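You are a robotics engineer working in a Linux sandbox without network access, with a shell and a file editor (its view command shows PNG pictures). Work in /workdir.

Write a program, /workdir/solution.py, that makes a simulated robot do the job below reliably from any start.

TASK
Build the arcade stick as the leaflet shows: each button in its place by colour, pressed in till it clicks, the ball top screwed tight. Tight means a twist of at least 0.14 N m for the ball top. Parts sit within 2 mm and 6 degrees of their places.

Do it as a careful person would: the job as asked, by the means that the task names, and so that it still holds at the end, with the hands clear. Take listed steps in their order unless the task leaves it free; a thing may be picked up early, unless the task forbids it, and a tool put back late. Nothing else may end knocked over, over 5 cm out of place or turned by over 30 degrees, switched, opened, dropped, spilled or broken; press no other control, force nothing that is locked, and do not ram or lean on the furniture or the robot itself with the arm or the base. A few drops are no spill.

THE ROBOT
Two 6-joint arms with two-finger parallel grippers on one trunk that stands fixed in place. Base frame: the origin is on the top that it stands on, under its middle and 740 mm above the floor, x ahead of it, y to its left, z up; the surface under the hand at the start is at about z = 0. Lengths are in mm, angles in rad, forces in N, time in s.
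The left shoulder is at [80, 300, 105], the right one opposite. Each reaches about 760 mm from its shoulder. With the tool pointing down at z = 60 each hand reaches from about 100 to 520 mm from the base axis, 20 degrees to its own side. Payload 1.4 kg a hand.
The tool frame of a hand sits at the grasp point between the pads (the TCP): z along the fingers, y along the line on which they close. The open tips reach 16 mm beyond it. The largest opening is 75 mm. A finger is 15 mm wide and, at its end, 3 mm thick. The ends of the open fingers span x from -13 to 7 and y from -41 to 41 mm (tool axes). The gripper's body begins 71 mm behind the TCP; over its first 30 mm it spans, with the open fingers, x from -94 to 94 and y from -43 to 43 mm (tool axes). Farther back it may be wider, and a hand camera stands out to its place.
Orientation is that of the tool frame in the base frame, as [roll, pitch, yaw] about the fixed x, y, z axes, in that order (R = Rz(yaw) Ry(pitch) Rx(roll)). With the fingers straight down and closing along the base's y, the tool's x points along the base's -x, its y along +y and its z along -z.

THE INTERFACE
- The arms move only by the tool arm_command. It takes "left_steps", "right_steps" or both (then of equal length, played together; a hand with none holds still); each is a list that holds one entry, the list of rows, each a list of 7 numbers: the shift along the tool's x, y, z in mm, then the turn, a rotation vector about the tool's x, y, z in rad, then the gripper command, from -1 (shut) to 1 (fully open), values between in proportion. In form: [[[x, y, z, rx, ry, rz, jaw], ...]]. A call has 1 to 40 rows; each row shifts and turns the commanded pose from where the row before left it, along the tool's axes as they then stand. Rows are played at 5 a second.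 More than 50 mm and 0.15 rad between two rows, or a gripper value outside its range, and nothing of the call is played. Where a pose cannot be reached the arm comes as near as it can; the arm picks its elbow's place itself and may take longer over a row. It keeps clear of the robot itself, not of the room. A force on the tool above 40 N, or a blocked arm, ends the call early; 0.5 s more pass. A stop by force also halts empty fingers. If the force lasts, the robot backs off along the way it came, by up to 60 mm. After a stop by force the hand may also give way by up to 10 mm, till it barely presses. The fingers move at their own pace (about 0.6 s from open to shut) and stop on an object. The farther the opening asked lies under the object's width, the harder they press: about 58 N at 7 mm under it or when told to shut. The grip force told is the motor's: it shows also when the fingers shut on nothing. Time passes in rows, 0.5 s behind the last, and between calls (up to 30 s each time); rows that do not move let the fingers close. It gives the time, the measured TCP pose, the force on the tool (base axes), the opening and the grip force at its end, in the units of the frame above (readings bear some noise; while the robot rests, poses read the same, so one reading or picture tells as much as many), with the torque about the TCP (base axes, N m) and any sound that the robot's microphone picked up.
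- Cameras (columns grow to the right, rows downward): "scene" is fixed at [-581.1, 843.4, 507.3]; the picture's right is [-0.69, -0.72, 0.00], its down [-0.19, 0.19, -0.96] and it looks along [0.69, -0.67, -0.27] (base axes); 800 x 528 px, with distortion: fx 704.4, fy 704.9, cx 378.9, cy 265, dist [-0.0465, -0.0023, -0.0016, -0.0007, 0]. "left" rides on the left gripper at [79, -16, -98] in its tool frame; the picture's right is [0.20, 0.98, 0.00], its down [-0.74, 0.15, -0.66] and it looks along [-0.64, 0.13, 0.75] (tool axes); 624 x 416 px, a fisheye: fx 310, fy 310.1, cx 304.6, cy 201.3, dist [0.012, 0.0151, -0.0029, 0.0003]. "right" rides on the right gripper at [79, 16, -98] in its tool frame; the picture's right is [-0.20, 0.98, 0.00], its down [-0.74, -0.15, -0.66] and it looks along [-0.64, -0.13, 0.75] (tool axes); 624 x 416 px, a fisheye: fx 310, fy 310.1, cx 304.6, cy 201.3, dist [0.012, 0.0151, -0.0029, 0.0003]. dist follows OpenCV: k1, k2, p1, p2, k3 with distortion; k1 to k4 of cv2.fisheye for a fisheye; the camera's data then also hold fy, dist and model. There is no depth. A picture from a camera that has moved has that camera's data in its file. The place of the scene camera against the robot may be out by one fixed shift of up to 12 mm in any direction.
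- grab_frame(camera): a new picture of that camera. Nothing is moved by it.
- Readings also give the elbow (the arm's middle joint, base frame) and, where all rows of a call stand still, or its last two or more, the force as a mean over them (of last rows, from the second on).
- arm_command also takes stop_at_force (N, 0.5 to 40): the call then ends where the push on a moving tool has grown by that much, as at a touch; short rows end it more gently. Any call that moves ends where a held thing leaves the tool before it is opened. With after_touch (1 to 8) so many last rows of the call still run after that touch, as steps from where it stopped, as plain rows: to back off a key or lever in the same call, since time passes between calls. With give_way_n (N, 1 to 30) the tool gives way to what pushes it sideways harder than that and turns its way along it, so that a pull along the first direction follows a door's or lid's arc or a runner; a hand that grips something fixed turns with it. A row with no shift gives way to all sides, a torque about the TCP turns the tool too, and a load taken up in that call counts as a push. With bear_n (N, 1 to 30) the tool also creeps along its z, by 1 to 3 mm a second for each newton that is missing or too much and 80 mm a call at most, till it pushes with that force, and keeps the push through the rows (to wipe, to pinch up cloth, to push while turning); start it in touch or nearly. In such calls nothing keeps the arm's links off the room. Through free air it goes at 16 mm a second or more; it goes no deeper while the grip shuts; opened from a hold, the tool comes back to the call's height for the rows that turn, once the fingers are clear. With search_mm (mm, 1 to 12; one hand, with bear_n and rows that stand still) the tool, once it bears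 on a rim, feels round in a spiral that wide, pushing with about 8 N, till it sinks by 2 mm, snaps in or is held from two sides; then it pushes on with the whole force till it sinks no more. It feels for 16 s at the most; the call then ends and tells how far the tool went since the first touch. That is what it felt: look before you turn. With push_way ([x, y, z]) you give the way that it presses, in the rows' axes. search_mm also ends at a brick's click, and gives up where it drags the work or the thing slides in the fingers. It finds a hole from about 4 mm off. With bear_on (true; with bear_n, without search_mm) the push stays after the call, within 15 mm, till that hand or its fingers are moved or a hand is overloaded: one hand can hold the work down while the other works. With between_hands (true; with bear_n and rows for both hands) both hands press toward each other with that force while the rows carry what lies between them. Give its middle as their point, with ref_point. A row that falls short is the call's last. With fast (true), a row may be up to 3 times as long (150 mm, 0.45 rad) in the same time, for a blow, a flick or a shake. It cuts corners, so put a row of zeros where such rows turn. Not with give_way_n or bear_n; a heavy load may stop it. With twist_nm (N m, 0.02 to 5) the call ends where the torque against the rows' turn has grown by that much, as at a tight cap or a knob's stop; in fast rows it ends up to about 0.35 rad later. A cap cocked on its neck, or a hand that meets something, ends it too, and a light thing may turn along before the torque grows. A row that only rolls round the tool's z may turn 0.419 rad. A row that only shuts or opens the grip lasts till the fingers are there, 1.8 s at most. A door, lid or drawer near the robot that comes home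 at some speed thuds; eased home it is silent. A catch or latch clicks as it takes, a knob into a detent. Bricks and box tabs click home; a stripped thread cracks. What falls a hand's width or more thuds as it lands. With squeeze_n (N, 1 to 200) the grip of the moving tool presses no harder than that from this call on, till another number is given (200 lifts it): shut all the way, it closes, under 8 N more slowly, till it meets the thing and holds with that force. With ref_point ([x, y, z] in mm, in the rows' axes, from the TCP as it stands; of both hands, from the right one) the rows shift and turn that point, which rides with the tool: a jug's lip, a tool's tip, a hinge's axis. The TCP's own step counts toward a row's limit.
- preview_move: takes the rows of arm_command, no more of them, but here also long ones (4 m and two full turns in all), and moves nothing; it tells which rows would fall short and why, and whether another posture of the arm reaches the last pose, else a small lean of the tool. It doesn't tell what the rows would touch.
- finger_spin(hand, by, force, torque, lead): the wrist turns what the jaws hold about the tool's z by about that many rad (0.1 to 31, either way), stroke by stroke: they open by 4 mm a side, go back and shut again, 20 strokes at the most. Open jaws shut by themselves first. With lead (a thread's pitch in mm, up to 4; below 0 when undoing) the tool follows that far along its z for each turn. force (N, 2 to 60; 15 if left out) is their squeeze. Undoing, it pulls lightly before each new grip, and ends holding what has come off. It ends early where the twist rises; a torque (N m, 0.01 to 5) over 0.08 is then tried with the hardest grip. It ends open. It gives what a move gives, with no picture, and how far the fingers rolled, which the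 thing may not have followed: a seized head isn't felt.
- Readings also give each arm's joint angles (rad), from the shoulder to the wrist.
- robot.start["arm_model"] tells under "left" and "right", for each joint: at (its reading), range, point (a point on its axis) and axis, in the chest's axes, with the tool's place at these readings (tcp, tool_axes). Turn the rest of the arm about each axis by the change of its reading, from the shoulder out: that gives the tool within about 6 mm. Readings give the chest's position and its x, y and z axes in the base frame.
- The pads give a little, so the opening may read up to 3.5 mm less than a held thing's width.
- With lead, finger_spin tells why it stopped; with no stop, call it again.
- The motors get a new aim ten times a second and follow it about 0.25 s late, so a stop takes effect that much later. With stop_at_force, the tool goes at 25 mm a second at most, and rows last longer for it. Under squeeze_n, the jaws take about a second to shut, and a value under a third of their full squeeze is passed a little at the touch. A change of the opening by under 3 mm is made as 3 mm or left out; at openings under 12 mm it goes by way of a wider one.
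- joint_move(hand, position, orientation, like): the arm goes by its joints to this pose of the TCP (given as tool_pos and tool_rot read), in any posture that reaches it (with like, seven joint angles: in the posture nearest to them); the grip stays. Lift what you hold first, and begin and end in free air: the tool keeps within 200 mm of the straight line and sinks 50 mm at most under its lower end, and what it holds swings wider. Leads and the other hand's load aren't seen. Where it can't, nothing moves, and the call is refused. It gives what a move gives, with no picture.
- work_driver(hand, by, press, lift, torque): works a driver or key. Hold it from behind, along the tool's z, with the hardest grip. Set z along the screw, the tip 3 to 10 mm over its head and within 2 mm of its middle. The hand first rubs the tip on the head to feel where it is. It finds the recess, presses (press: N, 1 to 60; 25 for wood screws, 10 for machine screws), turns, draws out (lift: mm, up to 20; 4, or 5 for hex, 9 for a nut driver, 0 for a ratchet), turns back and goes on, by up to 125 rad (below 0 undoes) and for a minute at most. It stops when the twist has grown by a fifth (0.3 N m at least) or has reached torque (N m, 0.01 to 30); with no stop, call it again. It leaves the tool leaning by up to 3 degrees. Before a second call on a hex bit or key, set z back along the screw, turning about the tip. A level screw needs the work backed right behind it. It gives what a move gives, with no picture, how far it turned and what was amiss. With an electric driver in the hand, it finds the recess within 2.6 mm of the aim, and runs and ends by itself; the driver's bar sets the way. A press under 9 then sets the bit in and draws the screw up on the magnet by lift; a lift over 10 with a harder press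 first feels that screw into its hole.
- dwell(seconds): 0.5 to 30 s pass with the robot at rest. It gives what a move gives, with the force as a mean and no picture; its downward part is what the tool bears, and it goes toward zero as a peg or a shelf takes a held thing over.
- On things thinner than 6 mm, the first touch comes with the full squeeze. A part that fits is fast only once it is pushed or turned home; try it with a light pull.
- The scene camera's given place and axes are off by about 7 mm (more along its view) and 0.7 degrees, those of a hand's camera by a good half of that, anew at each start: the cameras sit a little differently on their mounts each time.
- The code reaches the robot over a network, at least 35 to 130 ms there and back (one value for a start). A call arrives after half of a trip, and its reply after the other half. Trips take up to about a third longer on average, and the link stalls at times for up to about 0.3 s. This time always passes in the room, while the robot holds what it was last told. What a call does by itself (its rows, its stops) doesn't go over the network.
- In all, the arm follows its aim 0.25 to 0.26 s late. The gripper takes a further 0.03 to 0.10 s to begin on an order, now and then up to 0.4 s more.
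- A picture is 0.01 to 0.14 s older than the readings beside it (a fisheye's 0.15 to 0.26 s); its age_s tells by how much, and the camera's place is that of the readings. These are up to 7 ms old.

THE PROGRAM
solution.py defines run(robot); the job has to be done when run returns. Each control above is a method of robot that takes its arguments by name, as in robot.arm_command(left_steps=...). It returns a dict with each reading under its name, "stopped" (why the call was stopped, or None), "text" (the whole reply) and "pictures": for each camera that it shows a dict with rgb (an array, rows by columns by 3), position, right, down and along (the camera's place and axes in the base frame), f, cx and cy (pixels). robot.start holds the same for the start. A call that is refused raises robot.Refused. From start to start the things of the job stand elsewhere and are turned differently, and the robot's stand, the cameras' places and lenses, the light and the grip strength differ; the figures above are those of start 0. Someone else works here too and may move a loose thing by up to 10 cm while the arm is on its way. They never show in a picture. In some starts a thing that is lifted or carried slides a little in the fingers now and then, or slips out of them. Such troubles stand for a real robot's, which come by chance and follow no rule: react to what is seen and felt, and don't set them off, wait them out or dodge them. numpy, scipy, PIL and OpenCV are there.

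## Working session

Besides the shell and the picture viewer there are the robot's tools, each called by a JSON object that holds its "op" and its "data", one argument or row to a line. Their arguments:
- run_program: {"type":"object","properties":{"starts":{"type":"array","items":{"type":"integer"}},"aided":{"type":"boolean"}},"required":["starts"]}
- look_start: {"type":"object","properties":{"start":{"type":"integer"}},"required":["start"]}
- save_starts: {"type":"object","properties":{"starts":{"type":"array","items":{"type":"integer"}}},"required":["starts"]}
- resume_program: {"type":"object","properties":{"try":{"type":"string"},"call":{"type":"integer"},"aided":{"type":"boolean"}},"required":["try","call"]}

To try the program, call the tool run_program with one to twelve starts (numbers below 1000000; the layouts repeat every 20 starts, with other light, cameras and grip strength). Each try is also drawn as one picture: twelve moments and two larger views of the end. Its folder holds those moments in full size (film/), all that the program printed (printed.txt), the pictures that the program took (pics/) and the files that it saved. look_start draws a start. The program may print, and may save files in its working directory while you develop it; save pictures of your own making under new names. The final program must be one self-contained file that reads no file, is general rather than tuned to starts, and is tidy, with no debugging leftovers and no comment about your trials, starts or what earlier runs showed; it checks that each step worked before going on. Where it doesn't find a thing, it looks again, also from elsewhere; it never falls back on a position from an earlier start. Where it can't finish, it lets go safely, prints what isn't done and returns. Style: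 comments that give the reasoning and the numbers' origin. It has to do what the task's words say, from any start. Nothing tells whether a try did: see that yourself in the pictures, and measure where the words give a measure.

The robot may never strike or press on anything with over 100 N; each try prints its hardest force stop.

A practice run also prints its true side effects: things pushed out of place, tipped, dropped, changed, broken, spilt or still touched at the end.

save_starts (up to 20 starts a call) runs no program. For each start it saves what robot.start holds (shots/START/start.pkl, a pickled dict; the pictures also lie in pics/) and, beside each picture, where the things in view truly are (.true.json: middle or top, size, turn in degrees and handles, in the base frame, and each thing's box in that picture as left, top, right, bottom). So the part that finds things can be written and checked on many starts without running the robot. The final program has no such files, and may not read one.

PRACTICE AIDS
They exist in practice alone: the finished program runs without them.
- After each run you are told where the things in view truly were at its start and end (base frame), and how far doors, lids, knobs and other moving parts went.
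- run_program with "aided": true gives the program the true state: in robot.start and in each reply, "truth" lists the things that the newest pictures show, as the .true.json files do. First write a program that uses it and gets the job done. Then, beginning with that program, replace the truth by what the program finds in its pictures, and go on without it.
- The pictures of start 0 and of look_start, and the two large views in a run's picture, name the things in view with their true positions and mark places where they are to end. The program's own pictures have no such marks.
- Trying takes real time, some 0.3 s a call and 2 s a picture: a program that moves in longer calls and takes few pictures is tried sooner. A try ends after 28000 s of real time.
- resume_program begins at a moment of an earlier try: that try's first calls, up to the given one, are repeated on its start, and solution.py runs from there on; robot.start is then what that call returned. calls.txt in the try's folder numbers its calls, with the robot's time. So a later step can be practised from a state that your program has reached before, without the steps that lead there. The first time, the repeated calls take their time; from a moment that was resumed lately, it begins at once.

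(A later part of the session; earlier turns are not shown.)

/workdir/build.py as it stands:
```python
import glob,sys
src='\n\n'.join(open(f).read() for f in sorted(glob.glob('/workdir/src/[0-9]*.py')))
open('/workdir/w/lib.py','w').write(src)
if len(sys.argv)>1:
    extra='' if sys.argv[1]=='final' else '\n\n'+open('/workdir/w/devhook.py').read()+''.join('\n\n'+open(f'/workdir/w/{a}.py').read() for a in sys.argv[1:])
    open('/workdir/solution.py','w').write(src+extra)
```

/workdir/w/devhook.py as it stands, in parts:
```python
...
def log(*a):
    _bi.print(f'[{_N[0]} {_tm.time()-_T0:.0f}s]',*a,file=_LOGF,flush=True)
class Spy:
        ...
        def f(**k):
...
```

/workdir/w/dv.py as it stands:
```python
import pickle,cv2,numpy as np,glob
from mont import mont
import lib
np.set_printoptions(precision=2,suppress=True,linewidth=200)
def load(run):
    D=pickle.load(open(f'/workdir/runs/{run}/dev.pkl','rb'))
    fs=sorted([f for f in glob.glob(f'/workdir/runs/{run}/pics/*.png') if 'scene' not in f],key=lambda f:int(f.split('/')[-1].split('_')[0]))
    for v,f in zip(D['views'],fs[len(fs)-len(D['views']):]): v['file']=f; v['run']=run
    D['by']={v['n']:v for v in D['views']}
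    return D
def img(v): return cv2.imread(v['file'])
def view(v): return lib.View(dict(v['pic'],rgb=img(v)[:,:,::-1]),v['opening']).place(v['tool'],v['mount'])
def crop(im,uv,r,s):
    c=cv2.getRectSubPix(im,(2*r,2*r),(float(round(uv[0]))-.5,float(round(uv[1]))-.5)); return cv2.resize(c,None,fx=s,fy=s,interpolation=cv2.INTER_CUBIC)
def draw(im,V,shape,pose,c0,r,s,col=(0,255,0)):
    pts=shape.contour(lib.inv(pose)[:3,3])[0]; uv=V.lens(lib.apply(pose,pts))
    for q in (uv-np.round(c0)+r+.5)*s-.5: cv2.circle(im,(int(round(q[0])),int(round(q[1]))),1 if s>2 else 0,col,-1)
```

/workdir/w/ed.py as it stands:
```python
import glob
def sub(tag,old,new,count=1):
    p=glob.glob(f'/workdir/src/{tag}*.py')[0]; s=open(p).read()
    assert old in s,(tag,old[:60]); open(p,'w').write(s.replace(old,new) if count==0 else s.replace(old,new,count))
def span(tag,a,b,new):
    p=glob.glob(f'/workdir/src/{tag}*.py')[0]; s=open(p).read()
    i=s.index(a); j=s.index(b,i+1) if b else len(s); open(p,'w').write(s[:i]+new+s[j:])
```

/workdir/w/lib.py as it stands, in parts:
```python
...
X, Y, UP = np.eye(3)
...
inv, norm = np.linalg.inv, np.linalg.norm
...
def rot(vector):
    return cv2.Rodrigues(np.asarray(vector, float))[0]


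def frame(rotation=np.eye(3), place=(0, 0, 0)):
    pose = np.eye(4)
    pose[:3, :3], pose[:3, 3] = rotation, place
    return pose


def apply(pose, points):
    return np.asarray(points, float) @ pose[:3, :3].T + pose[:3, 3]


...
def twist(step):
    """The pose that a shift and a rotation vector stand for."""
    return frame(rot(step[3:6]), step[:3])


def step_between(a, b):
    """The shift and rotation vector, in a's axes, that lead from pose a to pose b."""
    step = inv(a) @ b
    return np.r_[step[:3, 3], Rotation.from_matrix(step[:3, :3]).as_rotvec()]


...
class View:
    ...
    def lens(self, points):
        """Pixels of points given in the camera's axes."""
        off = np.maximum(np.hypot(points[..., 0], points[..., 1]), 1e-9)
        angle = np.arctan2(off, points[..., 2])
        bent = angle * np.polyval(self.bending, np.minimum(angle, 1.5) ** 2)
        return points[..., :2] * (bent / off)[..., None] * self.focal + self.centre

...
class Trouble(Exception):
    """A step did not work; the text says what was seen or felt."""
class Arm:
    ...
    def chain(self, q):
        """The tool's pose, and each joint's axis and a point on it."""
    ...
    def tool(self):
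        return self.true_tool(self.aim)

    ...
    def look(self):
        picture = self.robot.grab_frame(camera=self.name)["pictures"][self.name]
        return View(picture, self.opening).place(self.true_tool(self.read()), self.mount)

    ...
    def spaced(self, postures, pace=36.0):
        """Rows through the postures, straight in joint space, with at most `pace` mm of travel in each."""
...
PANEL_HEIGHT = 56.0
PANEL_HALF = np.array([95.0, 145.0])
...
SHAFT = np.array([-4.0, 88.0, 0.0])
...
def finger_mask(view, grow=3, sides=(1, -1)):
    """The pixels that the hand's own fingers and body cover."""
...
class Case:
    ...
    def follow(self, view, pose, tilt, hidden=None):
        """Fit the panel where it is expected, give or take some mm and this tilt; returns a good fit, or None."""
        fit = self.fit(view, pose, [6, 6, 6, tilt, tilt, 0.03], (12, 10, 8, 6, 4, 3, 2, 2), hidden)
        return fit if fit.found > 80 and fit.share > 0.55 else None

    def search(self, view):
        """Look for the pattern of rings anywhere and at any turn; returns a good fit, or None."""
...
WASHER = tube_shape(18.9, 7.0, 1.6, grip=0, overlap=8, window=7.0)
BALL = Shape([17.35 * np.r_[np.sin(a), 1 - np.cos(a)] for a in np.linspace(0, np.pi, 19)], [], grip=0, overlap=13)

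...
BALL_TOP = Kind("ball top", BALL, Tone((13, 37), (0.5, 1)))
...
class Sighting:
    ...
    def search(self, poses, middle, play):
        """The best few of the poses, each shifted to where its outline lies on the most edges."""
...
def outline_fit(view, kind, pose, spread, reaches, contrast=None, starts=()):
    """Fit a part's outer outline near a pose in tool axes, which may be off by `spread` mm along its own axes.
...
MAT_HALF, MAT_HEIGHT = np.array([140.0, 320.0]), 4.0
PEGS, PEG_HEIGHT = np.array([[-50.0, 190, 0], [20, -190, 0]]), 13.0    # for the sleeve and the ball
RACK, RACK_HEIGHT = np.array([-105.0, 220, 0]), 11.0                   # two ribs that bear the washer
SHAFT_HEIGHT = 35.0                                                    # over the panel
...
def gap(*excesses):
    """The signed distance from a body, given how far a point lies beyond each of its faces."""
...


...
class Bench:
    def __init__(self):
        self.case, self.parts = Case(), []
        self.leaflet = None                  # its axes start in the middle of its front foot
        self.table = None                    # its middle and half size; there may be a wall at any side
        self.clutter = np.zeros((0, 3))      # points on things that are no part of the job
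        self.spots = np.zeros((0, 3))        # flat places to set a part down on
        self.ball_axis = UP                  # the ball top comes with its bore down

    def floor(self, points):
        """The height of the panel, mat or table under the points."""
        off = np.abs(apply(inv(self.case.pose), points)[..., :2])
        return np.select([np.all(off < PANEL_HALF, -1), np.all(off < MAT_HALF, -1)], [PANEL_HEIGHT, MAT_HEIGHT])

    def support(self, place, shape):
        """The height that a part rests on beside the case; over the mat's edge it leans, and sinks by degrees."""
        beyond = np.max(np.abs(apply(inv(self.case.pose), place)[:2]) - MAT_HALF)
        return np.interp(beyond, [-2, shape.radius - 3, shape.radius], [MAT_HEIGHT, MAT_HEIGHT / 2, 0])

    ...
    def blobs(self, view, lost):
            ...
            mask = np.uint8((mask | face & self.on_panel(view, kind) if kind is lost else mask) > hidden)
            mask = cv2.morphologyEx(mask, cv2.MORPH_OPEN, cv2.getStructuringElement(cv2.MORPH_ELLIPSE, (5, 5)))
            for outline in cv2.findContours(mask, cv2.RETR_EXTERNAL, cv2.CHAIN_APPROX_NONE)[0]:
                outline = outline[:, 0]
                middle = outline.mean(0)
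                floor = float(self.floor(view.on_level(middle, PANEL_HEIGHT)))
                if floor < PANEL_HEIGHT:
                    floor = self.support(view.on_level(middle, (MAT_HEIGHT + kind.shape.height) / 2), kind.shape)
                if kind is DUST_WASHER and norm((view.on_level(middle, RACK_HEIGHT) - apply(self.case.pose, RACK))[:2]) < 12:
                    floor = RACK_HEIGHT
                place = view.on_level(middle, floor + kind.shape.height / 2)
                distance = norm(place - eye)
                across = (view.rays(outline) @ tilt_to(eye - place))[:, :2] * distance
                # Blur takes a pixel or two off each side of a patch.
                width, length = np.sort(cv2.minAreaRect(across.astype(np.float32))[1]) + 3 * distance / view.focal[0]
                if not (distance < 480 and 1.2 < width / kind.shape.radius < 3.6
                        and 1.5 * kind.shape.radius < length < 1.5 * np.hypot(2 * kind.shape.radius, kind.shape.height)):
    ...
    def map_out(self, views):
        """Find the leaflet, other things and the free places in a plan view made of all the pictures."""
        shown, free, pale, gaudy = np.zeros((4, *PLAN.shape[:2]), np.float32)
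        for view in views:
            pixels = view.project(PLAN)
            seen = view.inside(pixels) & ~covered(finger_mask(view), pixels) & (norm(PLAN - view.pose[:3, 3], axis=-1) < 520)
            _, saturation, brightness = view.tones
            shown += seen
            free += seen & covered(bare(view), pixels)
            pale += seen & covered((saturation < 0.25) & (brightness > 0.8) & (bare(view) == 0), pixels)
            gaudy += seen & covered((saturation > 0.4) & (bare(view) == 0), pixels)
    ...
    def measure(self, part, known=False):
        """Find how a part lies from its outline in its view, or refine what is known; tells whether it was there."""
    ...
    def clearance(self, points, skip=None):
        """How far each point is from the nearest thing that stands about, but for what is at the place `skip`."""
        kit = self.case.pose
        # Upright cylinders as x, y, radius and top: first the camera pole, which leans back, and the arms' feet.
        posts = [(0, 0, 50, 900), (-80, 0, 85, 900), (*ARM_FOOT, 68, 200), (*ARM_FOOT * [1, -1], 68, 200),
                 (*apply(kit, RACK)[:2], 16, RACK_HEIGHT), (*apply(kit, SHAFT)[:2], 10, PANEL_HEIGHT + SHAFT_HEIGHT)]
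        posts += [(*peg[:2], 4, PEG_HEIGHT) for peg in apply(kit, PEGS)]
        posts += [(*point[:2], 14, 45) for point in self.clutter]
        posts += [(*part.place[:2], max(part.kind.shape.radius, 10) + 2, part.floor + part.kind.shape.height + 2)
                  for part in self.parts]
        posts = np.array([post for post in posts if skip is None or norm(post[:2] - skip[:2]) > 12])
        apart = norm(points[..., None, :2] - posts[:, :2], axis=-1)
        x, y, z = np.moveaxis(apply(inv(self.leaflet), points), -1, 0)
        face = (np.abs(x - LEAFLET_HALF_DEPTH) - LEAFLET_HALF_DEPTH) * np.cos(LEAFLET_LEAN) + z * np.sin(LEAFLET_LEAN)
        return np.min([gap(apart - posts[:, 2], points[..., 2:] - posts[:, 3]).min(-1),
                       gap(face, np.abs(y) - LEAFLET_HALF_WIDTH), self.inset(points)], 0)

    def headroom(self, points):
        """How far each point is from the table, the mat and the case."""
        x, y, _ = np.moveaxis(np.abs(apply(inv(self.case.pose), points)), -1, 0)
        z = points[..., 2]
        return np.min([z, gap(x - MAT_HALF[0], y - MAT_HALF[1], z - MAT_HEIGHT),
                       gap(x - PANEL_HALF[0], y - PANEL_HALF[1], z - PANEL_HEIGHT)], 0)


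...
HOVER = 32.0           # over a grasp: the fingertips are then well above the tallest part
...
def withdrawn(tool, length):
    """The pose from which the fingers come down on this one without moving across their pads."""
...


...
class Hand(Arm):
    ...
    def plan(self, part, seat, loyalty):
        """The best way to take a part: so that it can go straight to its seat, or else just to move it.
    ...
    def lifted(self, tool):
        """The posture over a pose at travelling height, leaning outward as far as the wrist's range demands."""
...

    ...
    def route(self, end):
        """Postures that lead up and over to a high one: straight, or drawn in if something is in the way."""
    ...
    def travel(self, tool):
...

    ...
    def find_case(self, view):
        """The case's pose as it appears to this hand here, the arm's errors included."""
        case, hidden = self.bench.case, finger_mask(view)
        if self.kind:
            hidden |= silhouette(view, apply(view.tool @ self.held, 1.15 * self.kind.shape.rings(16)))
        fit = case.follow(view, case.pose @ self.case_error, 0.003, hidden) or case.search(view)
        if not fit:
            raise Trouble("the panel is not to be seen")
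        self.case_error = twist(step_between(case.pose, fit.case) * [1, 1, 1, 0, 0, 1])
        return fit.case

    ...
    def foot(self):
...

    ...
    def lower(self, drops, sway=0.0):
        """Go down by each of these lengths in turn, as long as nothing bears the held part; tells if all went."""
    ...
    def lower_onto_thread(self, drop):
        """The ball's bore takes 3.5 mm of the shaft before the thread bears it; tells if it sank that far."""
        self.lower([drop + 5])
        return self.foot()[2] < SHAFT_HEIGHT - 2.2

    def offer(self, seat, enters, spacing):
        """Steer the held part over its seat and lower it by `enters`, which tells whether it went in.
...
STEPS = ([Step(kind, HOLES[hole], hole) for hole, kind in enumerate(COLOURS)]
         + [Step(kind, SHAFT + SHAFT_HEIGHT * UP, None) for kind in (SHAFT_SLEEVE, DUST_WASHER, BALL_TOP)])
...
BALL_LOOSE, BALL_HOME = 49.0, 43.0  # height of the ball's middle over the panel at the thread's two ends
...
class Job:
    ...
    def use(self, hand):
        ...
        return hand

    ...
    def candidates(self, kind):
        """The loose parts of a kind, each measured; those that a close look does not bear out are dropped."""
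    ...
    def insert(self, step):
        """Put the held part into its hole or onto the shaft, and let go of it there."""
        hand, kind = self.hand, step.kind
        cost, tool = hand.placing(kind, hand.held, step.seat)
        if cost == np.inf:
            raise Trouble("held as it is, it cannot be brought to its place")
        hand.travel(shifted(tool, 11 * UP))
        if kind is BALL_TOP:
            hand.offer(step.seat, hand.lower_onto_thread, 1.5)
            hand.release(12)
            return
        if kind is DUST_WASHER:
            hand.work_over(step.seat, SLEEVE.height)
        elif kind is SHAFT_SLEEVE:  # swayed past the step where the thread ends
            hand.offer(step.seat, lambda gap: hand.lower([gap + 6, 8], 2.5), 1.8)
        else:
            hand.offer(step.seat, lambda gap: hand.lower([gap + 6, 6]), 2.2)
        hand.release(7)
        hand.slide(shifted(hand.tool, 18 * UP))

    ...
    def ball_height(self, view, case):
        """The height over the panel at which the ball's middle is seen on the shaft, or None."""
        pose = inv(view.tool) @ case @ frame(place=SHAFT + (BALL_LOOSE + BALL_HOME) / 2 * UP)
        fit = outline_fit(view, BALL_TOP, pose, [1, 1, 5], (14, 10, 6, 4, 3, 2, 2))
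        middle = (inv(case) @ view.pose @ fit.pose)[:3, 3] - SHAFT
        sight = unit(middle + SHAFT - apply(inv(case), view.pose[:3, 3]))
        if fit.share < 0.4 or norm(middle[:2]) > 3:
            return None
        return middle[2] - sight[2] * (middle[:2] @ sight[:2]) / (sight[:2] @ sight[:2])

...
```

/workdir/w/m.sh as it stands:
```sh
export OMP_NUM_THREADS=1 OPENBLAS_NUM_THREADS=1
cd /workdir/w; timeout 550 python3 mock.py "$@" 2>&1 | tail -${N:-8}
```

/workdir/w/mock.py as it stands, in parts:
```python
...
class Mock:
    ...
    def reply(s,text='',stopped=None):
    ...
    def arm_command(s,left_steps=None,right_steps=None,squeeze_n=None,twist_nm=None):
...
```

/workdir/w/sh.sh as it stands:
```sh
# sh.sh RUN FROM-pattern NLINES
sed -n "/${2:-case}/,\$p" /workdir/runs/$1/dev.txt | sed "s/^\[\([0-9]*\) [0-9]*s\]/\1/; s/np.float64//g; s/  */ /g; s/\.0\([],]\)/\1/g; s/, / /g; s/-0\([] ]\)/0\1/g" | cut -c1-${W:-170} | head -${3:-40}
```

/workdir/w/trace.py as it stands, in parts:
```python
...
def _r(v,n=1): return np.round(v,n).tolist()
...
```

View /workdir/w/o.png

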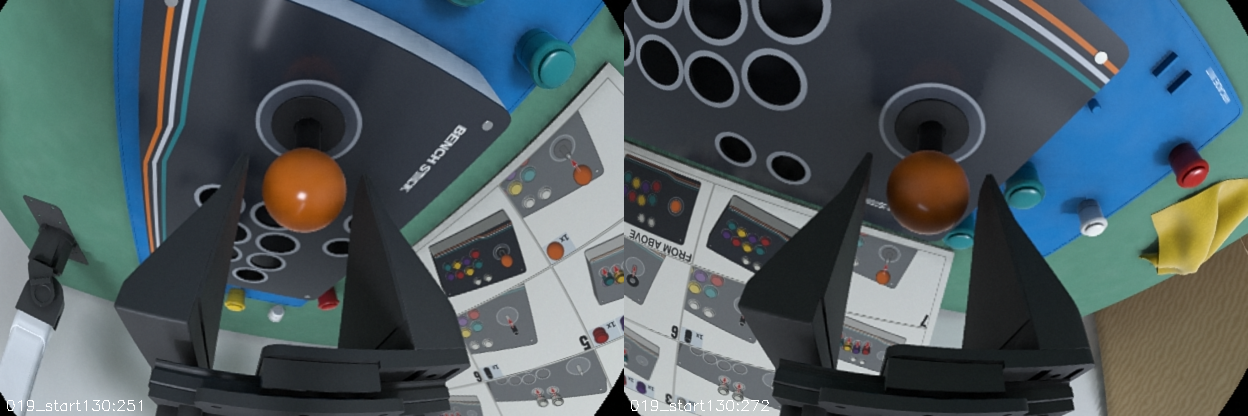

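```bash
cd /workdir/w && for r in ../runs/019_*; do echo -n "${r##*start} "; sed -n '/= ball/,/ screw/p' $r/dev.txt | grep " loc " | sed 's/.*foot \[\(.*\)\] slid.*err \[\(.*\)\] Fz/\1, \2,/' | awk -F', *' '$3<1.5 && ($1!=a||$2!=b){printf "(%s %s %s|%.1f %.1f F%.0f) ",$1,$2,$3,$1-$4,$2-$5,$7} {a=$1;b=$2}'; echo; done; cat > t4.py <<'E'
from dv import *; from lib import *
D=load('019_start130'); c=Case(); c.pose=D['case']; ims=[]
for n in (251,272,296):
    v=D['by'][n]; V=view(v); f=c.follow(V,c.pose,0.003,finger_mask(V)); case=f.case
    pose = inv(V.tool) @ case @ frame(place=SHAFT + (BALL_LOOSE + BALL_HOME) / 2 * UP)
    for con,reach,st in ((None,(14, 10, 6, 4, 3, 2, 2),()),(None,(5,4,3,2,2),[np.r_[s*UP,0,0,0] for s in(-3,3)]),(differing,(5,4,3,2,2),[np.r_[s*UP,0,0,0] for s in(-3,3)])):
        fit = outline_fit(V, BALL_TOP, pose, [1, 1, 5], reach,con,st)
        print(n,f.share,fit.found,fit.share,(inv(case) @ V.pose @ fit.pose)[:3, 3] - SHAFT)
        if con is None:
            c0=V.lens(fit.pose[:3,3]); im=crop(img(v),c0,55,2); draw(im,V,BALL,fit.pose,c0,55,2); ims.append(im)
cv2.imwrite('o.png',np.hstack(ims))
E
python3 t4.py
```

```text
108 (-0.1 -0.0 -4.2|0.6 0.9 F4) 
111 (-0.7 0.0 -3.9|0.1 0.0 F0) 
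113 (1.4 0.2 -0.5|3.8 -0.1 F3) (0.3 -0.9 -0.5|2.0 -1.3 F5) (-1.6 0.3 -3.5|0.1 0.1 F2) 
115 (-0.4 -0.1 -3.8|0.0 0.1 F7) 
119 (-1.0 0.1 -3.7|0.0 0.0 F3) 
120 (0.9 0.3 -0.7|1.5 0.0 F4) (-1.1 0.2 -3.6|0.0 0.1 F4) 
122 (-0.5 0.0 -4.2|-0.1 0.1 F1) 
123 (0.6 -0.9 -0.9|2.0 -1.2 F8) (0.1 -1.2 -0.6|1.0 -1.8 F9) (0.2 -1.2 -0.6|1.1 -1.7 F9) (-1.2 0.1 -3.5|0.0 0.0 F1) 
124 (-0.1 0.0 -4.0|0.0 0.0 F7) 
125 (-0.4 -0.0 -4.0|0.0 0.1 F4) 
129 (-1.2 0.1 -3.5|-0.1 0.0 F3) 
130 (0.9 -1.1 -0.6|2.4 -0.7 F7) (0.4 -0.3 -0.7|2.3 -0.6 F7) (-1.6 0.2 -3.5|-0.1 0.0 F4) 
251 0.8851224105461394 110 0.9821428571428571 [ 0.02  0.2  43.44]
251 0.8851224105461394 110 0.9821428571428571 [ 0.01  0.21 43.45]
251 0.8851224105461394 110 0.9821428571428571 [ 0.01  0.22 43.46]
272 0.9219600725952813 28 0.25 [-1.13 -0.62 46.46]
272 0.9219600725952813 107 0.9553571428571429 [-1.05 -0.55 43.32]
272 0.9219600725952813 107 0.9553571428571429 [-1.05 -0.55 43.32]
296 0.92 42 0.375 [-1.87 -1.02 44.95]
296 0.92 103 0.9196428571428571 [-0.99 -0.62 43.26]
296 0.92 103 0.9196428571428571 [-1.02 -0.63 43.27]
```

View /workdir/w/o.png

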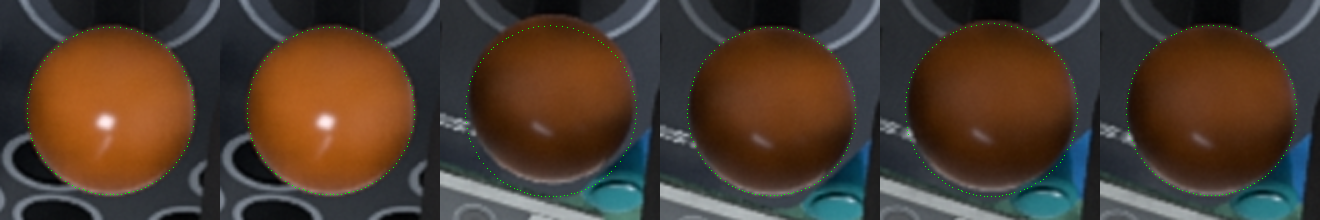

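```bash
cd /workdir/w && cat > e3.py <<'E'
from ed import *
sub('80','''        fit = outline_fit(view, BALL_TOP, pose, [1, 1, 5], (14, 10, 6, 4, 3, 2, 2))''','''        starts = [np.r_[shift * UP, 0, 0, 0] for shift in (-4, -2, 2, 4)]
        fit = outline_fit(view, BALL_TOP, pose, [1, 1, 5], (5, 4, 3, 2, 2), starts=starts)''')
sub('50','17.35 * np.r_','17.45 * np.r_')
sub('80','''            hand.offer(step.seat, hand.lower_onto_thread, 1.5)''','''            hand.offer(step.seat - 0.8 * UP, hand.lower_onto_thread, 1.5)  # the bore cuts that much off its foot''')
sub('70','''        self.lower([drop + 5])
        return self.foot()[2] < SHAFT_HEIGHT - 2.2''','''        self.lower([drop + 4.5])
        return self.foot()[2] < SHAFT_HEIGHT - 2.5''')
sub('70','''"""The ball's bore takes 3.5 mm''','''"""The ball's bore takes 4 mm''')
E
python3 e3.py; cd ..; W=150 sh w/sh.sh 019_start113 "= dust" 22;  W=150 sh w/sh.sh 019_start129 "= dust" 19; W=125 sh w/sh.sh 019_start130 "= shaft" 16 | tail -8
```

```text
79 ===== dust washer None t 145.6
79 travel L [233 257 52] pitch -0.00 roll 0.00 j6 0.1 slack 0.55
81 meas dust v81 d164 True 1.72 [235 259 13] tilt 1/0 err [-1 1.3 1]
83 meas dust v83 d140 True 1.60 [236 260 11] tilt 1/0 err [0.1 1.9 -0.6]
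85 > arm_command {} [242.6 252.1 52] F [-1.2 -0.3 -0.2] M [0 -0.02 0.02] w 26.0 0.1 ['stopped in row 5 (left hand): the held thing left the tool; the 
87 TROUBLE in slide the left arm stopped: stopped in row 5 (left hand): the held thing left the tool; the commanded pose is now the measured one
89 recover
94 meas dust v94 d378 True 1.55 [251 278 5] tilt 16/16 err [-0.1 -1.4 -5]
102 travel L [257 281 54] pitch 0.26 roll -0.12 j6 -1.8 slack 0.26
104 meas dust v104 d166 True 1.59 [250 276 9] tilt 15/16 err [1.4 -2.2 -0.5]
104 meas white v104 d150 True 1.76 [358 323 21] tilt 0/0 err [0.2 -2.6 0.6]
104 travel L [256 279 54] pitch 0.21 roll -0.15 j6 -1.7 slack 0.31
106 meas dust v106 d164 True 1.63 [250 277 10] tilt 14/16 err [0.9 -2.1 -0.2]
108 meas dust v108 d142 True 1.54 [250 277 9] tilt 15/15 err [0.6 -2.1 -1]
111 grip 37.0 moved [0.4 0 1.2] 0.83 [-0.1 0 13.9] [-0.05 0.03 -1] F [-1.3 -1.2 -0.6]
111 insert
111 travel L [332 131 115] pitch 0.55 roll 0.03 j6 -0.0 slack 0.90
113 loc 0.80 foot [0.3 -0.4 12.1] slid [-0.3 0.1 0.5] tilt 28/28 err [-0.1 -0.4 -0.1] Fz 0.5
115 loc 0.90 foot [-0.1 0.3 6.4] slid [-0.4 0 0.6] tilt 28/28 err [-0.5 0.3 0.1] Fz 1.1
116 wo 1.2 [-6. 89. 30.] 28
117 wo 1.0 [-6. 90. 29.] 28
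118 wo 1.3 [-6. 90. 26.] 29
81 ===== dust washer None t 144.4
81 travel L [236 212 56] pitch 0.10 roll -0.04 j6 -0.5 slack 0.59
83 meas dust v83 d156 True 1.51 [235 209 12] tilt 1/0 err [-1.1 -1 0.3]
83 travel L [234 212 53] pitch 0.10 roll 0.00 j6 -0.5 slack 0.62
85 meas dust v85 d154 True 1.49 [236 209 12] tilt 0/0 err [-0.8 -0.7 0.4]
87 meas dust v87 d128 True 1.42 [236 210 12] tilt 0/0 err [-1.9 -0.2 0.2]
90 grip 34.7 moved [0.1 0.1 -0.3] 0.81 [-1.5 0.1 9] [-0.08 0 -1] F [0 -0.5 -1.3]
90 insert
90 travel L [334 82 109] pitch 0.58 roll 0.00 j6 -0.1 slack 0.99
91 > arm_command {} [258.2 181.9 143.9] F [-0.9 0.5 -1.2] M [-0.05 0.02 -0.02] w 16.8 0.0 ['stopped in row 4 (left hand): the held thing left the tool
93 TROUBLE in travel the left arm stopped: stopped in row 4 (left hand): the held thing left the tool; the commanded pose is now the measured one
93 recover
96 meas dust v96 d358 True 1.70 [241 205 13] tilt 44/0 err [0.9 0.9 0.7]
106 travel L [334 82 130] pitch 0.30 roll 0.00 j6 -0.1 slack 0.54
108 in_place False [-100. 218. -44.]
108 travel L [253 199 62] pitch 0.29 roll 0.34 j6 1.9 slack 0.15
110 meas dust v110 d161 True 1.48 [240 209 13] tilt 1/0 err [2 2.5 0.7]
110 travel L [238 210 52] pitch -0.00 roll 0.00 j6 -0.0 slack 0.57
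112 meas dust v112 d156 True 1.56 [241 207 13] tilt 1/0 err [-1.1 0.3 0.6]
69 travel L [360 87 124] pitch -1.10 roll -0.00 j6 1.4 slack 0.38
71 loc 0.48 foot [-2.3 -1.5 12.6] slid [-0.1 0.1 0] tilt 0/1 err [-0.6 0.1 -0.7] Fz 0.1
73 loc 0.43 foot [0.5 -0.9 5] slid [0 0.1 0] tilt 0/0 err [-0.7 -0.2 -1.4] Fz 0.1
75 loc 0.48 foot [-0.5 0.8 3.4] slid [0.2 0 0] tilt 0/0 err [-0.3 -0.2 -0.9] Fz -0.4
77 loc 0.52 foot [0.8 0.3 4.8] slid [-0.1 0 0] tilt 0/0 err [-0.1 0 -0.6] Fz 0.2
79 loc 0.47 foot [1 0.1 5.4] slid [0.8 -0.3 -0.1] tilt 0/0 err [0.3 -1.2 -0.9] Fz 0.6
81 loc 0.52 foot [-0.5 -0.1 4.1] slid [-0.1 0.1 0] tilt 0/0 err [-0.5 -0.1 -1.3] Fz -1.1
85 travel L [350 82 128] pitch 0.30 roll 0.00 j6 0.2 slack 0.43
```

```bash
cd /workdir; for r in runs/01[5-9]_*; do echo -n "${r##*/} "; sed -n '/= dust/,/= ball/p' $r/dev.txt | grep -E " grip |left the tool;.*\]" | sed -E "s/.* grip ([0-9.]*) moved \[[^]]*\] [0-9.]* \[([^]]*)\].*/\1(\2)/; s/.*arm_command.* w ([0-9.]*) .*row ([0-9]*).*/SLIP\2/; s/, / /g" | tr '\n' ' '; echo; done | paste - - | column -t -s$'\t'; cat w/devhook.py
```

```text
# ---- development only
import pickle as _pk, time as _tm, builtins as _bi, traceback as _tb
np.set_printoptions(precision=2,suppress=True,linewidth=200)
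_LOGF=open('dev.txt','w'); _T0=_tm.time(); _N=[0]; _VIEWS=[]
def log(*a):
    _bi.print(f'[{_N[0]} {_tm.time()-_T0:.0f}s]',*a,file=_LOGF,flush=True)
class Spy:
    def __init__(s,r): s.r=r; s.start=r.start; s.Refused=r.Refused; s.truth=r.start.get('truth'); s.pic=None; s.calls=[]; s.loud=False; s.tag='prep'
    def __getattr__(s,n):
        def f(**k):
            r=getattr(s.r,n)(**k); _N[0]+=1
            if r.get('truth'): s.truth=r['truth']
            if n=='grab_frame': s.pic=r['pictures'][k['camera']]
            else:
                s.calls.append((_N[0],n,k,{a:b for a,b in r.items() if a not in('pictures','truth')}))
                extra=[l for l in r['text'].split('\n') if not l.startswith(('left_','right_','time','chest','head','left joints','right joints'))]
                h='left' if 'left_steps' in k or k.get('hand')=='left' else 'right'
                if extra or r.get('stopped') or s.loud: log('   >',n,{a:b for a,b in k.items() if 'steps' not in a},r.get(h+'_tool_pos'),'F',r.get(h+'_wrist_force'),'M',r.get(h+'_moment'),'w',r.get(h+'_gripper_width'),r.get(h+'_grasp_force'),extra,r.get('stopped') or '')
            return r
        return f
_look=Arm.look
def _look2(self,*a,**k):
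    v=_look(self,*a,**k); v.n=_N[0]
    _VIEWS.append(dict(n=_N[0],h=self.name,pic={a:b for a,b in self.robot.pic.items() if a!='rgb'},tool=v.tool,mount=self.mount,opening=v.opening,truth=self.robot.truth,motors=self.aim.copy(),errors=self.errors.copy(),where=[f.name for f in _tb.extract_stack()[-5:-1]],tag=getattr(self.robot,'tag',None)))
    return v
Arm.look=_look2
def dev_save(robot,**k): _pk.dump(dict(views=_VIEWS,calls=robot.calls,start={a:b for a,b in robot.start.items() if a!='pictures'},**k),open('dev.pkl','wb'))bash: column: command not found
sed: can't read runs/016_start7/dev.txt: No such file or directory
sed: can't read runs/017_start7/dev.txt: No such file or directory
```

```bash
cd /workdir; for r in runs/01[589]_*; do echo -n "${r##*/} "; sed -n '/= dust/,/= ball/p' $r/dev.txt | grep -E " grip |left the tool;.*\]" | sed -E "s/.* grip ([0-9.]*) moved \[[^]]*\] [0-9.]* \[([^]]*)\].*/\1(\2)/; s/.*arm_command.* w ([0-9.]*) .*row ([0-9]*).*/SLIP\2/; s/, / /g" | tr '\n' ' '; echo; done | sed 's/_start/:/' | paste - - -; cd w; python3 - <<'E'
from dv import *
for run,rng in (('019_start113',(83,86)),('019_start129',(87,92)),('019_start111',(80,92))):
    D=load(run)
    for n,name,k,r in D['calls']:
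        if rng[0]<=n<=rng[1]: print(run,n,k.get('squeeze_n'),len(k['left_steps'][0]),r['time'],r['left_gripper_width'],r['left_grasp_force'],r['left_wrist_force'],r['left_tool_pos'])
E
```

```text
015:11 35.8(-1.1 0.1 7.0) 	015:23 37.2(-2.9 -0.0 8.4) 	015:7 35.9(-4.6 0.1 8.8) SLIP6 36.6(-2.7 0.0 9.7) SLIP6 34.3(-0.7 0.1 15.2) SLIP5 
018:101 35.9(-3.0 0.0 8.9) 	018:106 37.1(-2.8 0.2 6.9) 	018:108 37.2(-2.2 0.0 7.8) 
018:111 36.0(-2.2 0.0 8.8) 	018:112 37.1(-2.0 0.1 8.7) 	018:113 37.0(-2.4 -0.0 8.7) 
018:114 	018:115 37.1(-3.1 -0.0 7.3) 36.4(-5.9 0.0 11.6) 	018:116 35.6(-3.1 0.2 8.0) 
018:117 35.9(-1.8 0.1 8.3) 	018:118 36.1(-2.8 0.0 8.8) 	018:119 35.9(-4.0 0.0 8.5) 34.6(-2.5 0.1 9.0) 
019:108 37.2(-4.5 -0.1 8.1) 	019:111 36.0(-1.8 -0.0 7.8) 	019:113 SLIP5 37.0(-0.1 -0.0 13.9) 
019:115 35.7(-2.8 0.0 8.0) 	019:119 35.9(-4.4 -0.0 9.3) 	019:120 35.8(-3.2 -0.0 7.6) 
019:122 36.0(-1.7 0.1 7.9) 	019:123 37.1(-2.8 0.1 5.6) 	019:124 35.5(-4.7 -0.1 8.0) 
019:125 37.1(-2.1 0.1 7.4) 	019:129 34.7(-1.5 0.1 9.0) SLIP4 36.9(-2.3 -0.0 8.3) 	019:130 35.9(-1.4 0.1 8.9) 
019_start113 84 20 1 154.3 37.0 16.3 [-0.4, -0.5, -0.2] [243.7, 251.9, 21.5]
019_start113 85 None 5 155.8 26.0 0.1 [-1.2, -0.3, -0.2] [242.6, 252.1, 52.0]
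019_start113 86 None 1 156.8 49.9 0.0 [-1.1, 0.1, -0.2] [242.9, 252.0, 52.0]
019_start129 88 20 1 156.2 35.4 16.6 [-1.6, 1.4, 5.8] [241.3, 197.3, 23.0]
019_start129 89 None 5 157.8 34.7 16.9 [0.0, -0.5, -1.3] [242.5, 198.1, 52.9]
019_start129 91 None 16 159.9 16.8 0.0 [-0.9, 0.5, -1.2] [258.2, 181.9, 143.9]
019_start129 92 None 1 160.9 50.0 0.1 [0.0, -0.8, 0.0] [258.4, 181.8, 143.8]
019_start111 80 None 16 141.2 52.8 0.1 [1.0, -0.2, 1.2] [245.4, 260.4, 54.1]
019_start111 82 None 6 144.2 52.8 0.1 [0.8, -0.8, 0.1] [246.4, 259.4, 22.1]
019_start111 84 20 1 146.2 36.0 16.2 [-0.3, -1.7, -0.8] [246.3, 259.4, 21.5]
019_start111 85 None 5 147.8 36.0 16.5 [0.3, -0.1, -1.2] [246.6, 258.4, 51.5]
019_start111 87 None 16 151.8 36.0 16.0 [0.2, 0.0, -0.2] [345.1, 125.2, 109.3]
019_start111 89 None 7 154.0 36.0 15.9 [-0.9, 0.1, 0.3] [344.0, 127.1, 103.8]
019_start111 91 None 5 155.9 36.0 16.5 [0.0, 0.5, 0.7] [343.6, 128.3, 91.5]
019_start111 92 None 2 156.8 35.8 15.8 [2.0, -0.6, 1.4] [342.9, 129.6, 90.0]
```

```bash
cd /workdir/w && cat > jumps.py <<'E'
from dv import *; from lib import *
import os,sys
for run in sorted(r for r in os.listdir('../runs') if r[:3] in sys.argv[1:]):
    try: D=load(run)
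    except Exception: continue
    known={}
    for v in D['views']:
        for t in v['truth'] or []:
            c=np.array(t['centre'])
            if c[2]>30 and 'case' not in t['name'] and 'leaf' not in t['name']: continue
            K=known.setdefault(t['name'],[])
            if all(norm(c-k)>12 for k in K):
                if len(K)>=(2 if 'button' in t['name'] else 1): print(run,v['n'],t['name'],c,[k.tolist() for k in K][:2],v['where'][-2:],v['tag'])
                K.append(c)
E
python3 jumps.py 013 014 015 018 019 | grep -v set_down | cut -c1-190
```

```text
014_start10 153 small white button [ 514. -587.   13.] [[385.0, 266.0, 20.0], [456.0, -364.0, 13.0]] ['g', 'in_place'] ('white button', 1)
014_start10 571 ball top [373. 173.  21.] [[370.0, -204.0, 21.0]] ['g', 'screw'] ('ball top', None)
014_start4 163 red button [ 362. -160.   20.] [[248.0, 321.0, 20.0], [385.0, -104.0, 20.0]] ['g', 'fetch'] ('red button', 4)
014_start7 61 small white button [ 418. -251.   20.] [[370.0, 241.0, 20.0], [472.0, -288.0, 20.0]] ['g', 'fetch'] ('white button', 0)
015_start7 115 dust washer [244. 168.   5.] [[245.0, 206.0, 12.0]] ['recover', 'survey'] ('dust washer', None)
018_start108 144 yellow button [ 281. -136.   20.] [[370.0, -169.0, 20.0], [282.0, -214.0, 20.0]] ['g', 'fetch'] ('yellow button', 3)
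018_start111 180 purple button [ 237. -200.   20.] [[305.0, -154.0, 20.0], [441.0, 309.0, 20.0]] ['g', 'fetch'] ('purple button', 5)
018_start118 213 red button [ 370. -203.   20.] [[339.0, 301.0, 20.0], [435.0, -154.0, 20.0]] ['g', 'fetch'] ('red button', 6)
019_start113 92 dust washer [261. 275.  10.] [[245.0, 256.0, 12.0]] ['recover', 'survey'] ('dust washer', None)
```

```bash
cd /workdir/w && cat > e4.py <<'E'
from ed import *
sub('60','''        self.leaflet = None                  # its axes''','''        self.mat = None                      # its axes are those of the case as it stood at first
        self.leaflet = None                  # its axes''')
span('60','        off = np.abs(apply(inv(self.case.pose), points)[..., :2])','    def support','''        over = [np.all(np.abs(apply(inv(pose), points)[..., :2]) < half, -1)
                for pose, half in ((self.case.pose, PANEL_HALF), (self.mat, MAT_HALF))]
        return np.select(over, [PANEL_HEIGHT, MAT_HEIGHT])

''')
sub('60','np.abs(apply(inv(self.case.pose), place)[:2]) - MAT_HALF','np.abs(apply(inv(self.mat), place)[:2]) - MAT_HALF')
sub('60','apply(self.case.pose, RACK)','apply(self.mat, RACK)')
sub('60','''        shown, free, pale, gaudy = np.zeros''','''        self.mat = self.case.pose
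        shown, free, pale, gaudy = np.zeros''')
sub('60','''        kit = self.case.pose
''','')
sub('60','''(*apply(kit, RACK)[:2], 16, RACK_HEIGHT), (*apply(kit, SHAFT)''','''(*apply(self.mat, RACK)[:2], 16, RACK_HEIGHT),
                 (*apply(self.case.pose, SHAFT)''')
sub('60','apply(kit, PEGS)','apply(self.mat, PEGS)')
span('60','        x, y, _ = np.moveaxis(np.abs(apply(inv(self.case.pose), points)), -1, 0)',None,'''        distance = points[..., 2]
        for pose, half, height in ((self.case.pose, PANEL_HALF, PANEL_HEIGHT), (self.mat, MAT_HALF, MAT_HEIGHT)):
            x, y, _ = np.moveaxis(np.abs(apply(inv(pose), points)), -1, 0)
            distance = np.minimum(distance, gap(x - half[0], y - half[1], points[..., 2] - height))
        return distance
''')
sub('80','apply(self.case.pose, RACK)','apply(self.bench.mat, RACK)')
sub('70','''        self.case_error = twist(step_between(case.pose, fit.case) * [1, 1, 1, 0, 0, 1])
''','''        error = step_between(case.pose, fit.case) * [1, 1, 1, 0, 0, 1]
        if norm(error[:2]) > 20:  # several times what a calibrated arm errs by
            case.pose = case.pose @ twist(error * [1, 1, 0, 0, 0, 1])
            raise Trouble("the case has been moved")
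        self.case_error = twist(error)
''')
E
python3 e4.py; cat > drop.py <<'E'
# dev: drop each listed kind once while it is carried
import random as _rnd
_DROP=set()
_trav=Hand.travel
def _trav2(s,T):
    if 'insert' in [f.name for f in _tb.extract_stack()] and s.robot.tag in _DROP:
        _DROP.discard(s.robot.tag); r=_rnd.Random(str(s.reply['time'])+str(s.aim))
        path=s.spaced(s.route(s.lifted(T))); k=r.randint(1,min(len(path)-1,12))
        cm=[s.aim+s.lead,*np.clip(np.array(path[:k+1])+s.lead,*s.limits.T)]; P=[s.chain(q)[0] for q in cm]
        rows=[[*map(float,step_between(a,b)),-1 if i<k-1 else .4] for i,(a,b) in enumerate(zip(P,P[1:]))]
        s.reply=s.robot.arm_command(**{f"{s.name}_steps":[rows]}); s.aim=cm[-1]-s.lead; s.jaw=52; s.parked=False
        log('DROPPED at',_r(s.tool[:3,3],0)); raise Trouble('dropped on purpose')
    return _trav(s,T)
Hand.travel=_trav2
E
cat > bexp.py <<'E'
STEPS[:]=STEPS[12:]; _DROP.add(('ball top',None))
_rec=Job.recover
def _rec2(s,step):
    _rec(s,step)
    if not s.candidates(BALL_TOP): s.search(BALL_TOP)
    for p in s.candidates(BALL_TOP)[:1]:
        for k in range(3):
            pl=min([h.plan(p,step.seat,0) for h in s.hands],key=lambda q:q.cost)
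            if pl.tool is None: break
            h=s.use(pl.hand); h.jaw=50; h.travel(withdrawn(pl.tool,HOVER)); p.view=h.look(); s.bench.measure(p)
            h.failed+=[frame(rot(a*UP)@pl.tool[:3,:3],pl.tool[:3,3]) for a in (-.8,-.4,0,.4,.8)]
    raise KeyError('done')
Job.recover=_rec2
E
cd ..; python3 build.py trace drop bexp; sh w/m.sh 3 | tail -3; tail -22 runs/m3/dev.txt | grep -v "^ " | cut -c1-120
```

```text
KeyError: 'done'

MOCK 3 undone [('sleeve', None), ('washer', None), ('teal', None), ('yellow', None), ('red', None), ('purple', None), ('red', None), ('purple', None), ('yellow', None), ('teal', None), ('white', None), ('white', None), ('ball', None)] sim 135s pics 40 cpu 21s
[82 20s]  travel R [334.0, -145.0, 107.0] pitch 0.20 roll 0.00 j6 -1.2 slack 0.38
[84 20s]  meas ball  v84 d155 True 1.99 [336.0, -147.0, 73.0] tilt 2/3 err [0.1, 0.4, -0.2]
[84 21s]  travel R [337.0, -150.0, 107.0] pitch 0.20 roll 0.00 j6 1.3 slack 0.37
[86 21s]  meas ball  v86 d155 True 1.99 [336.0, -147.0, 73.0] tilt 3/3 err [0.3, -0.3, -0.1]
[86 21s] Traceback (most recent call last):
KeyError: 'done'

[86 21s] END 135.2
```

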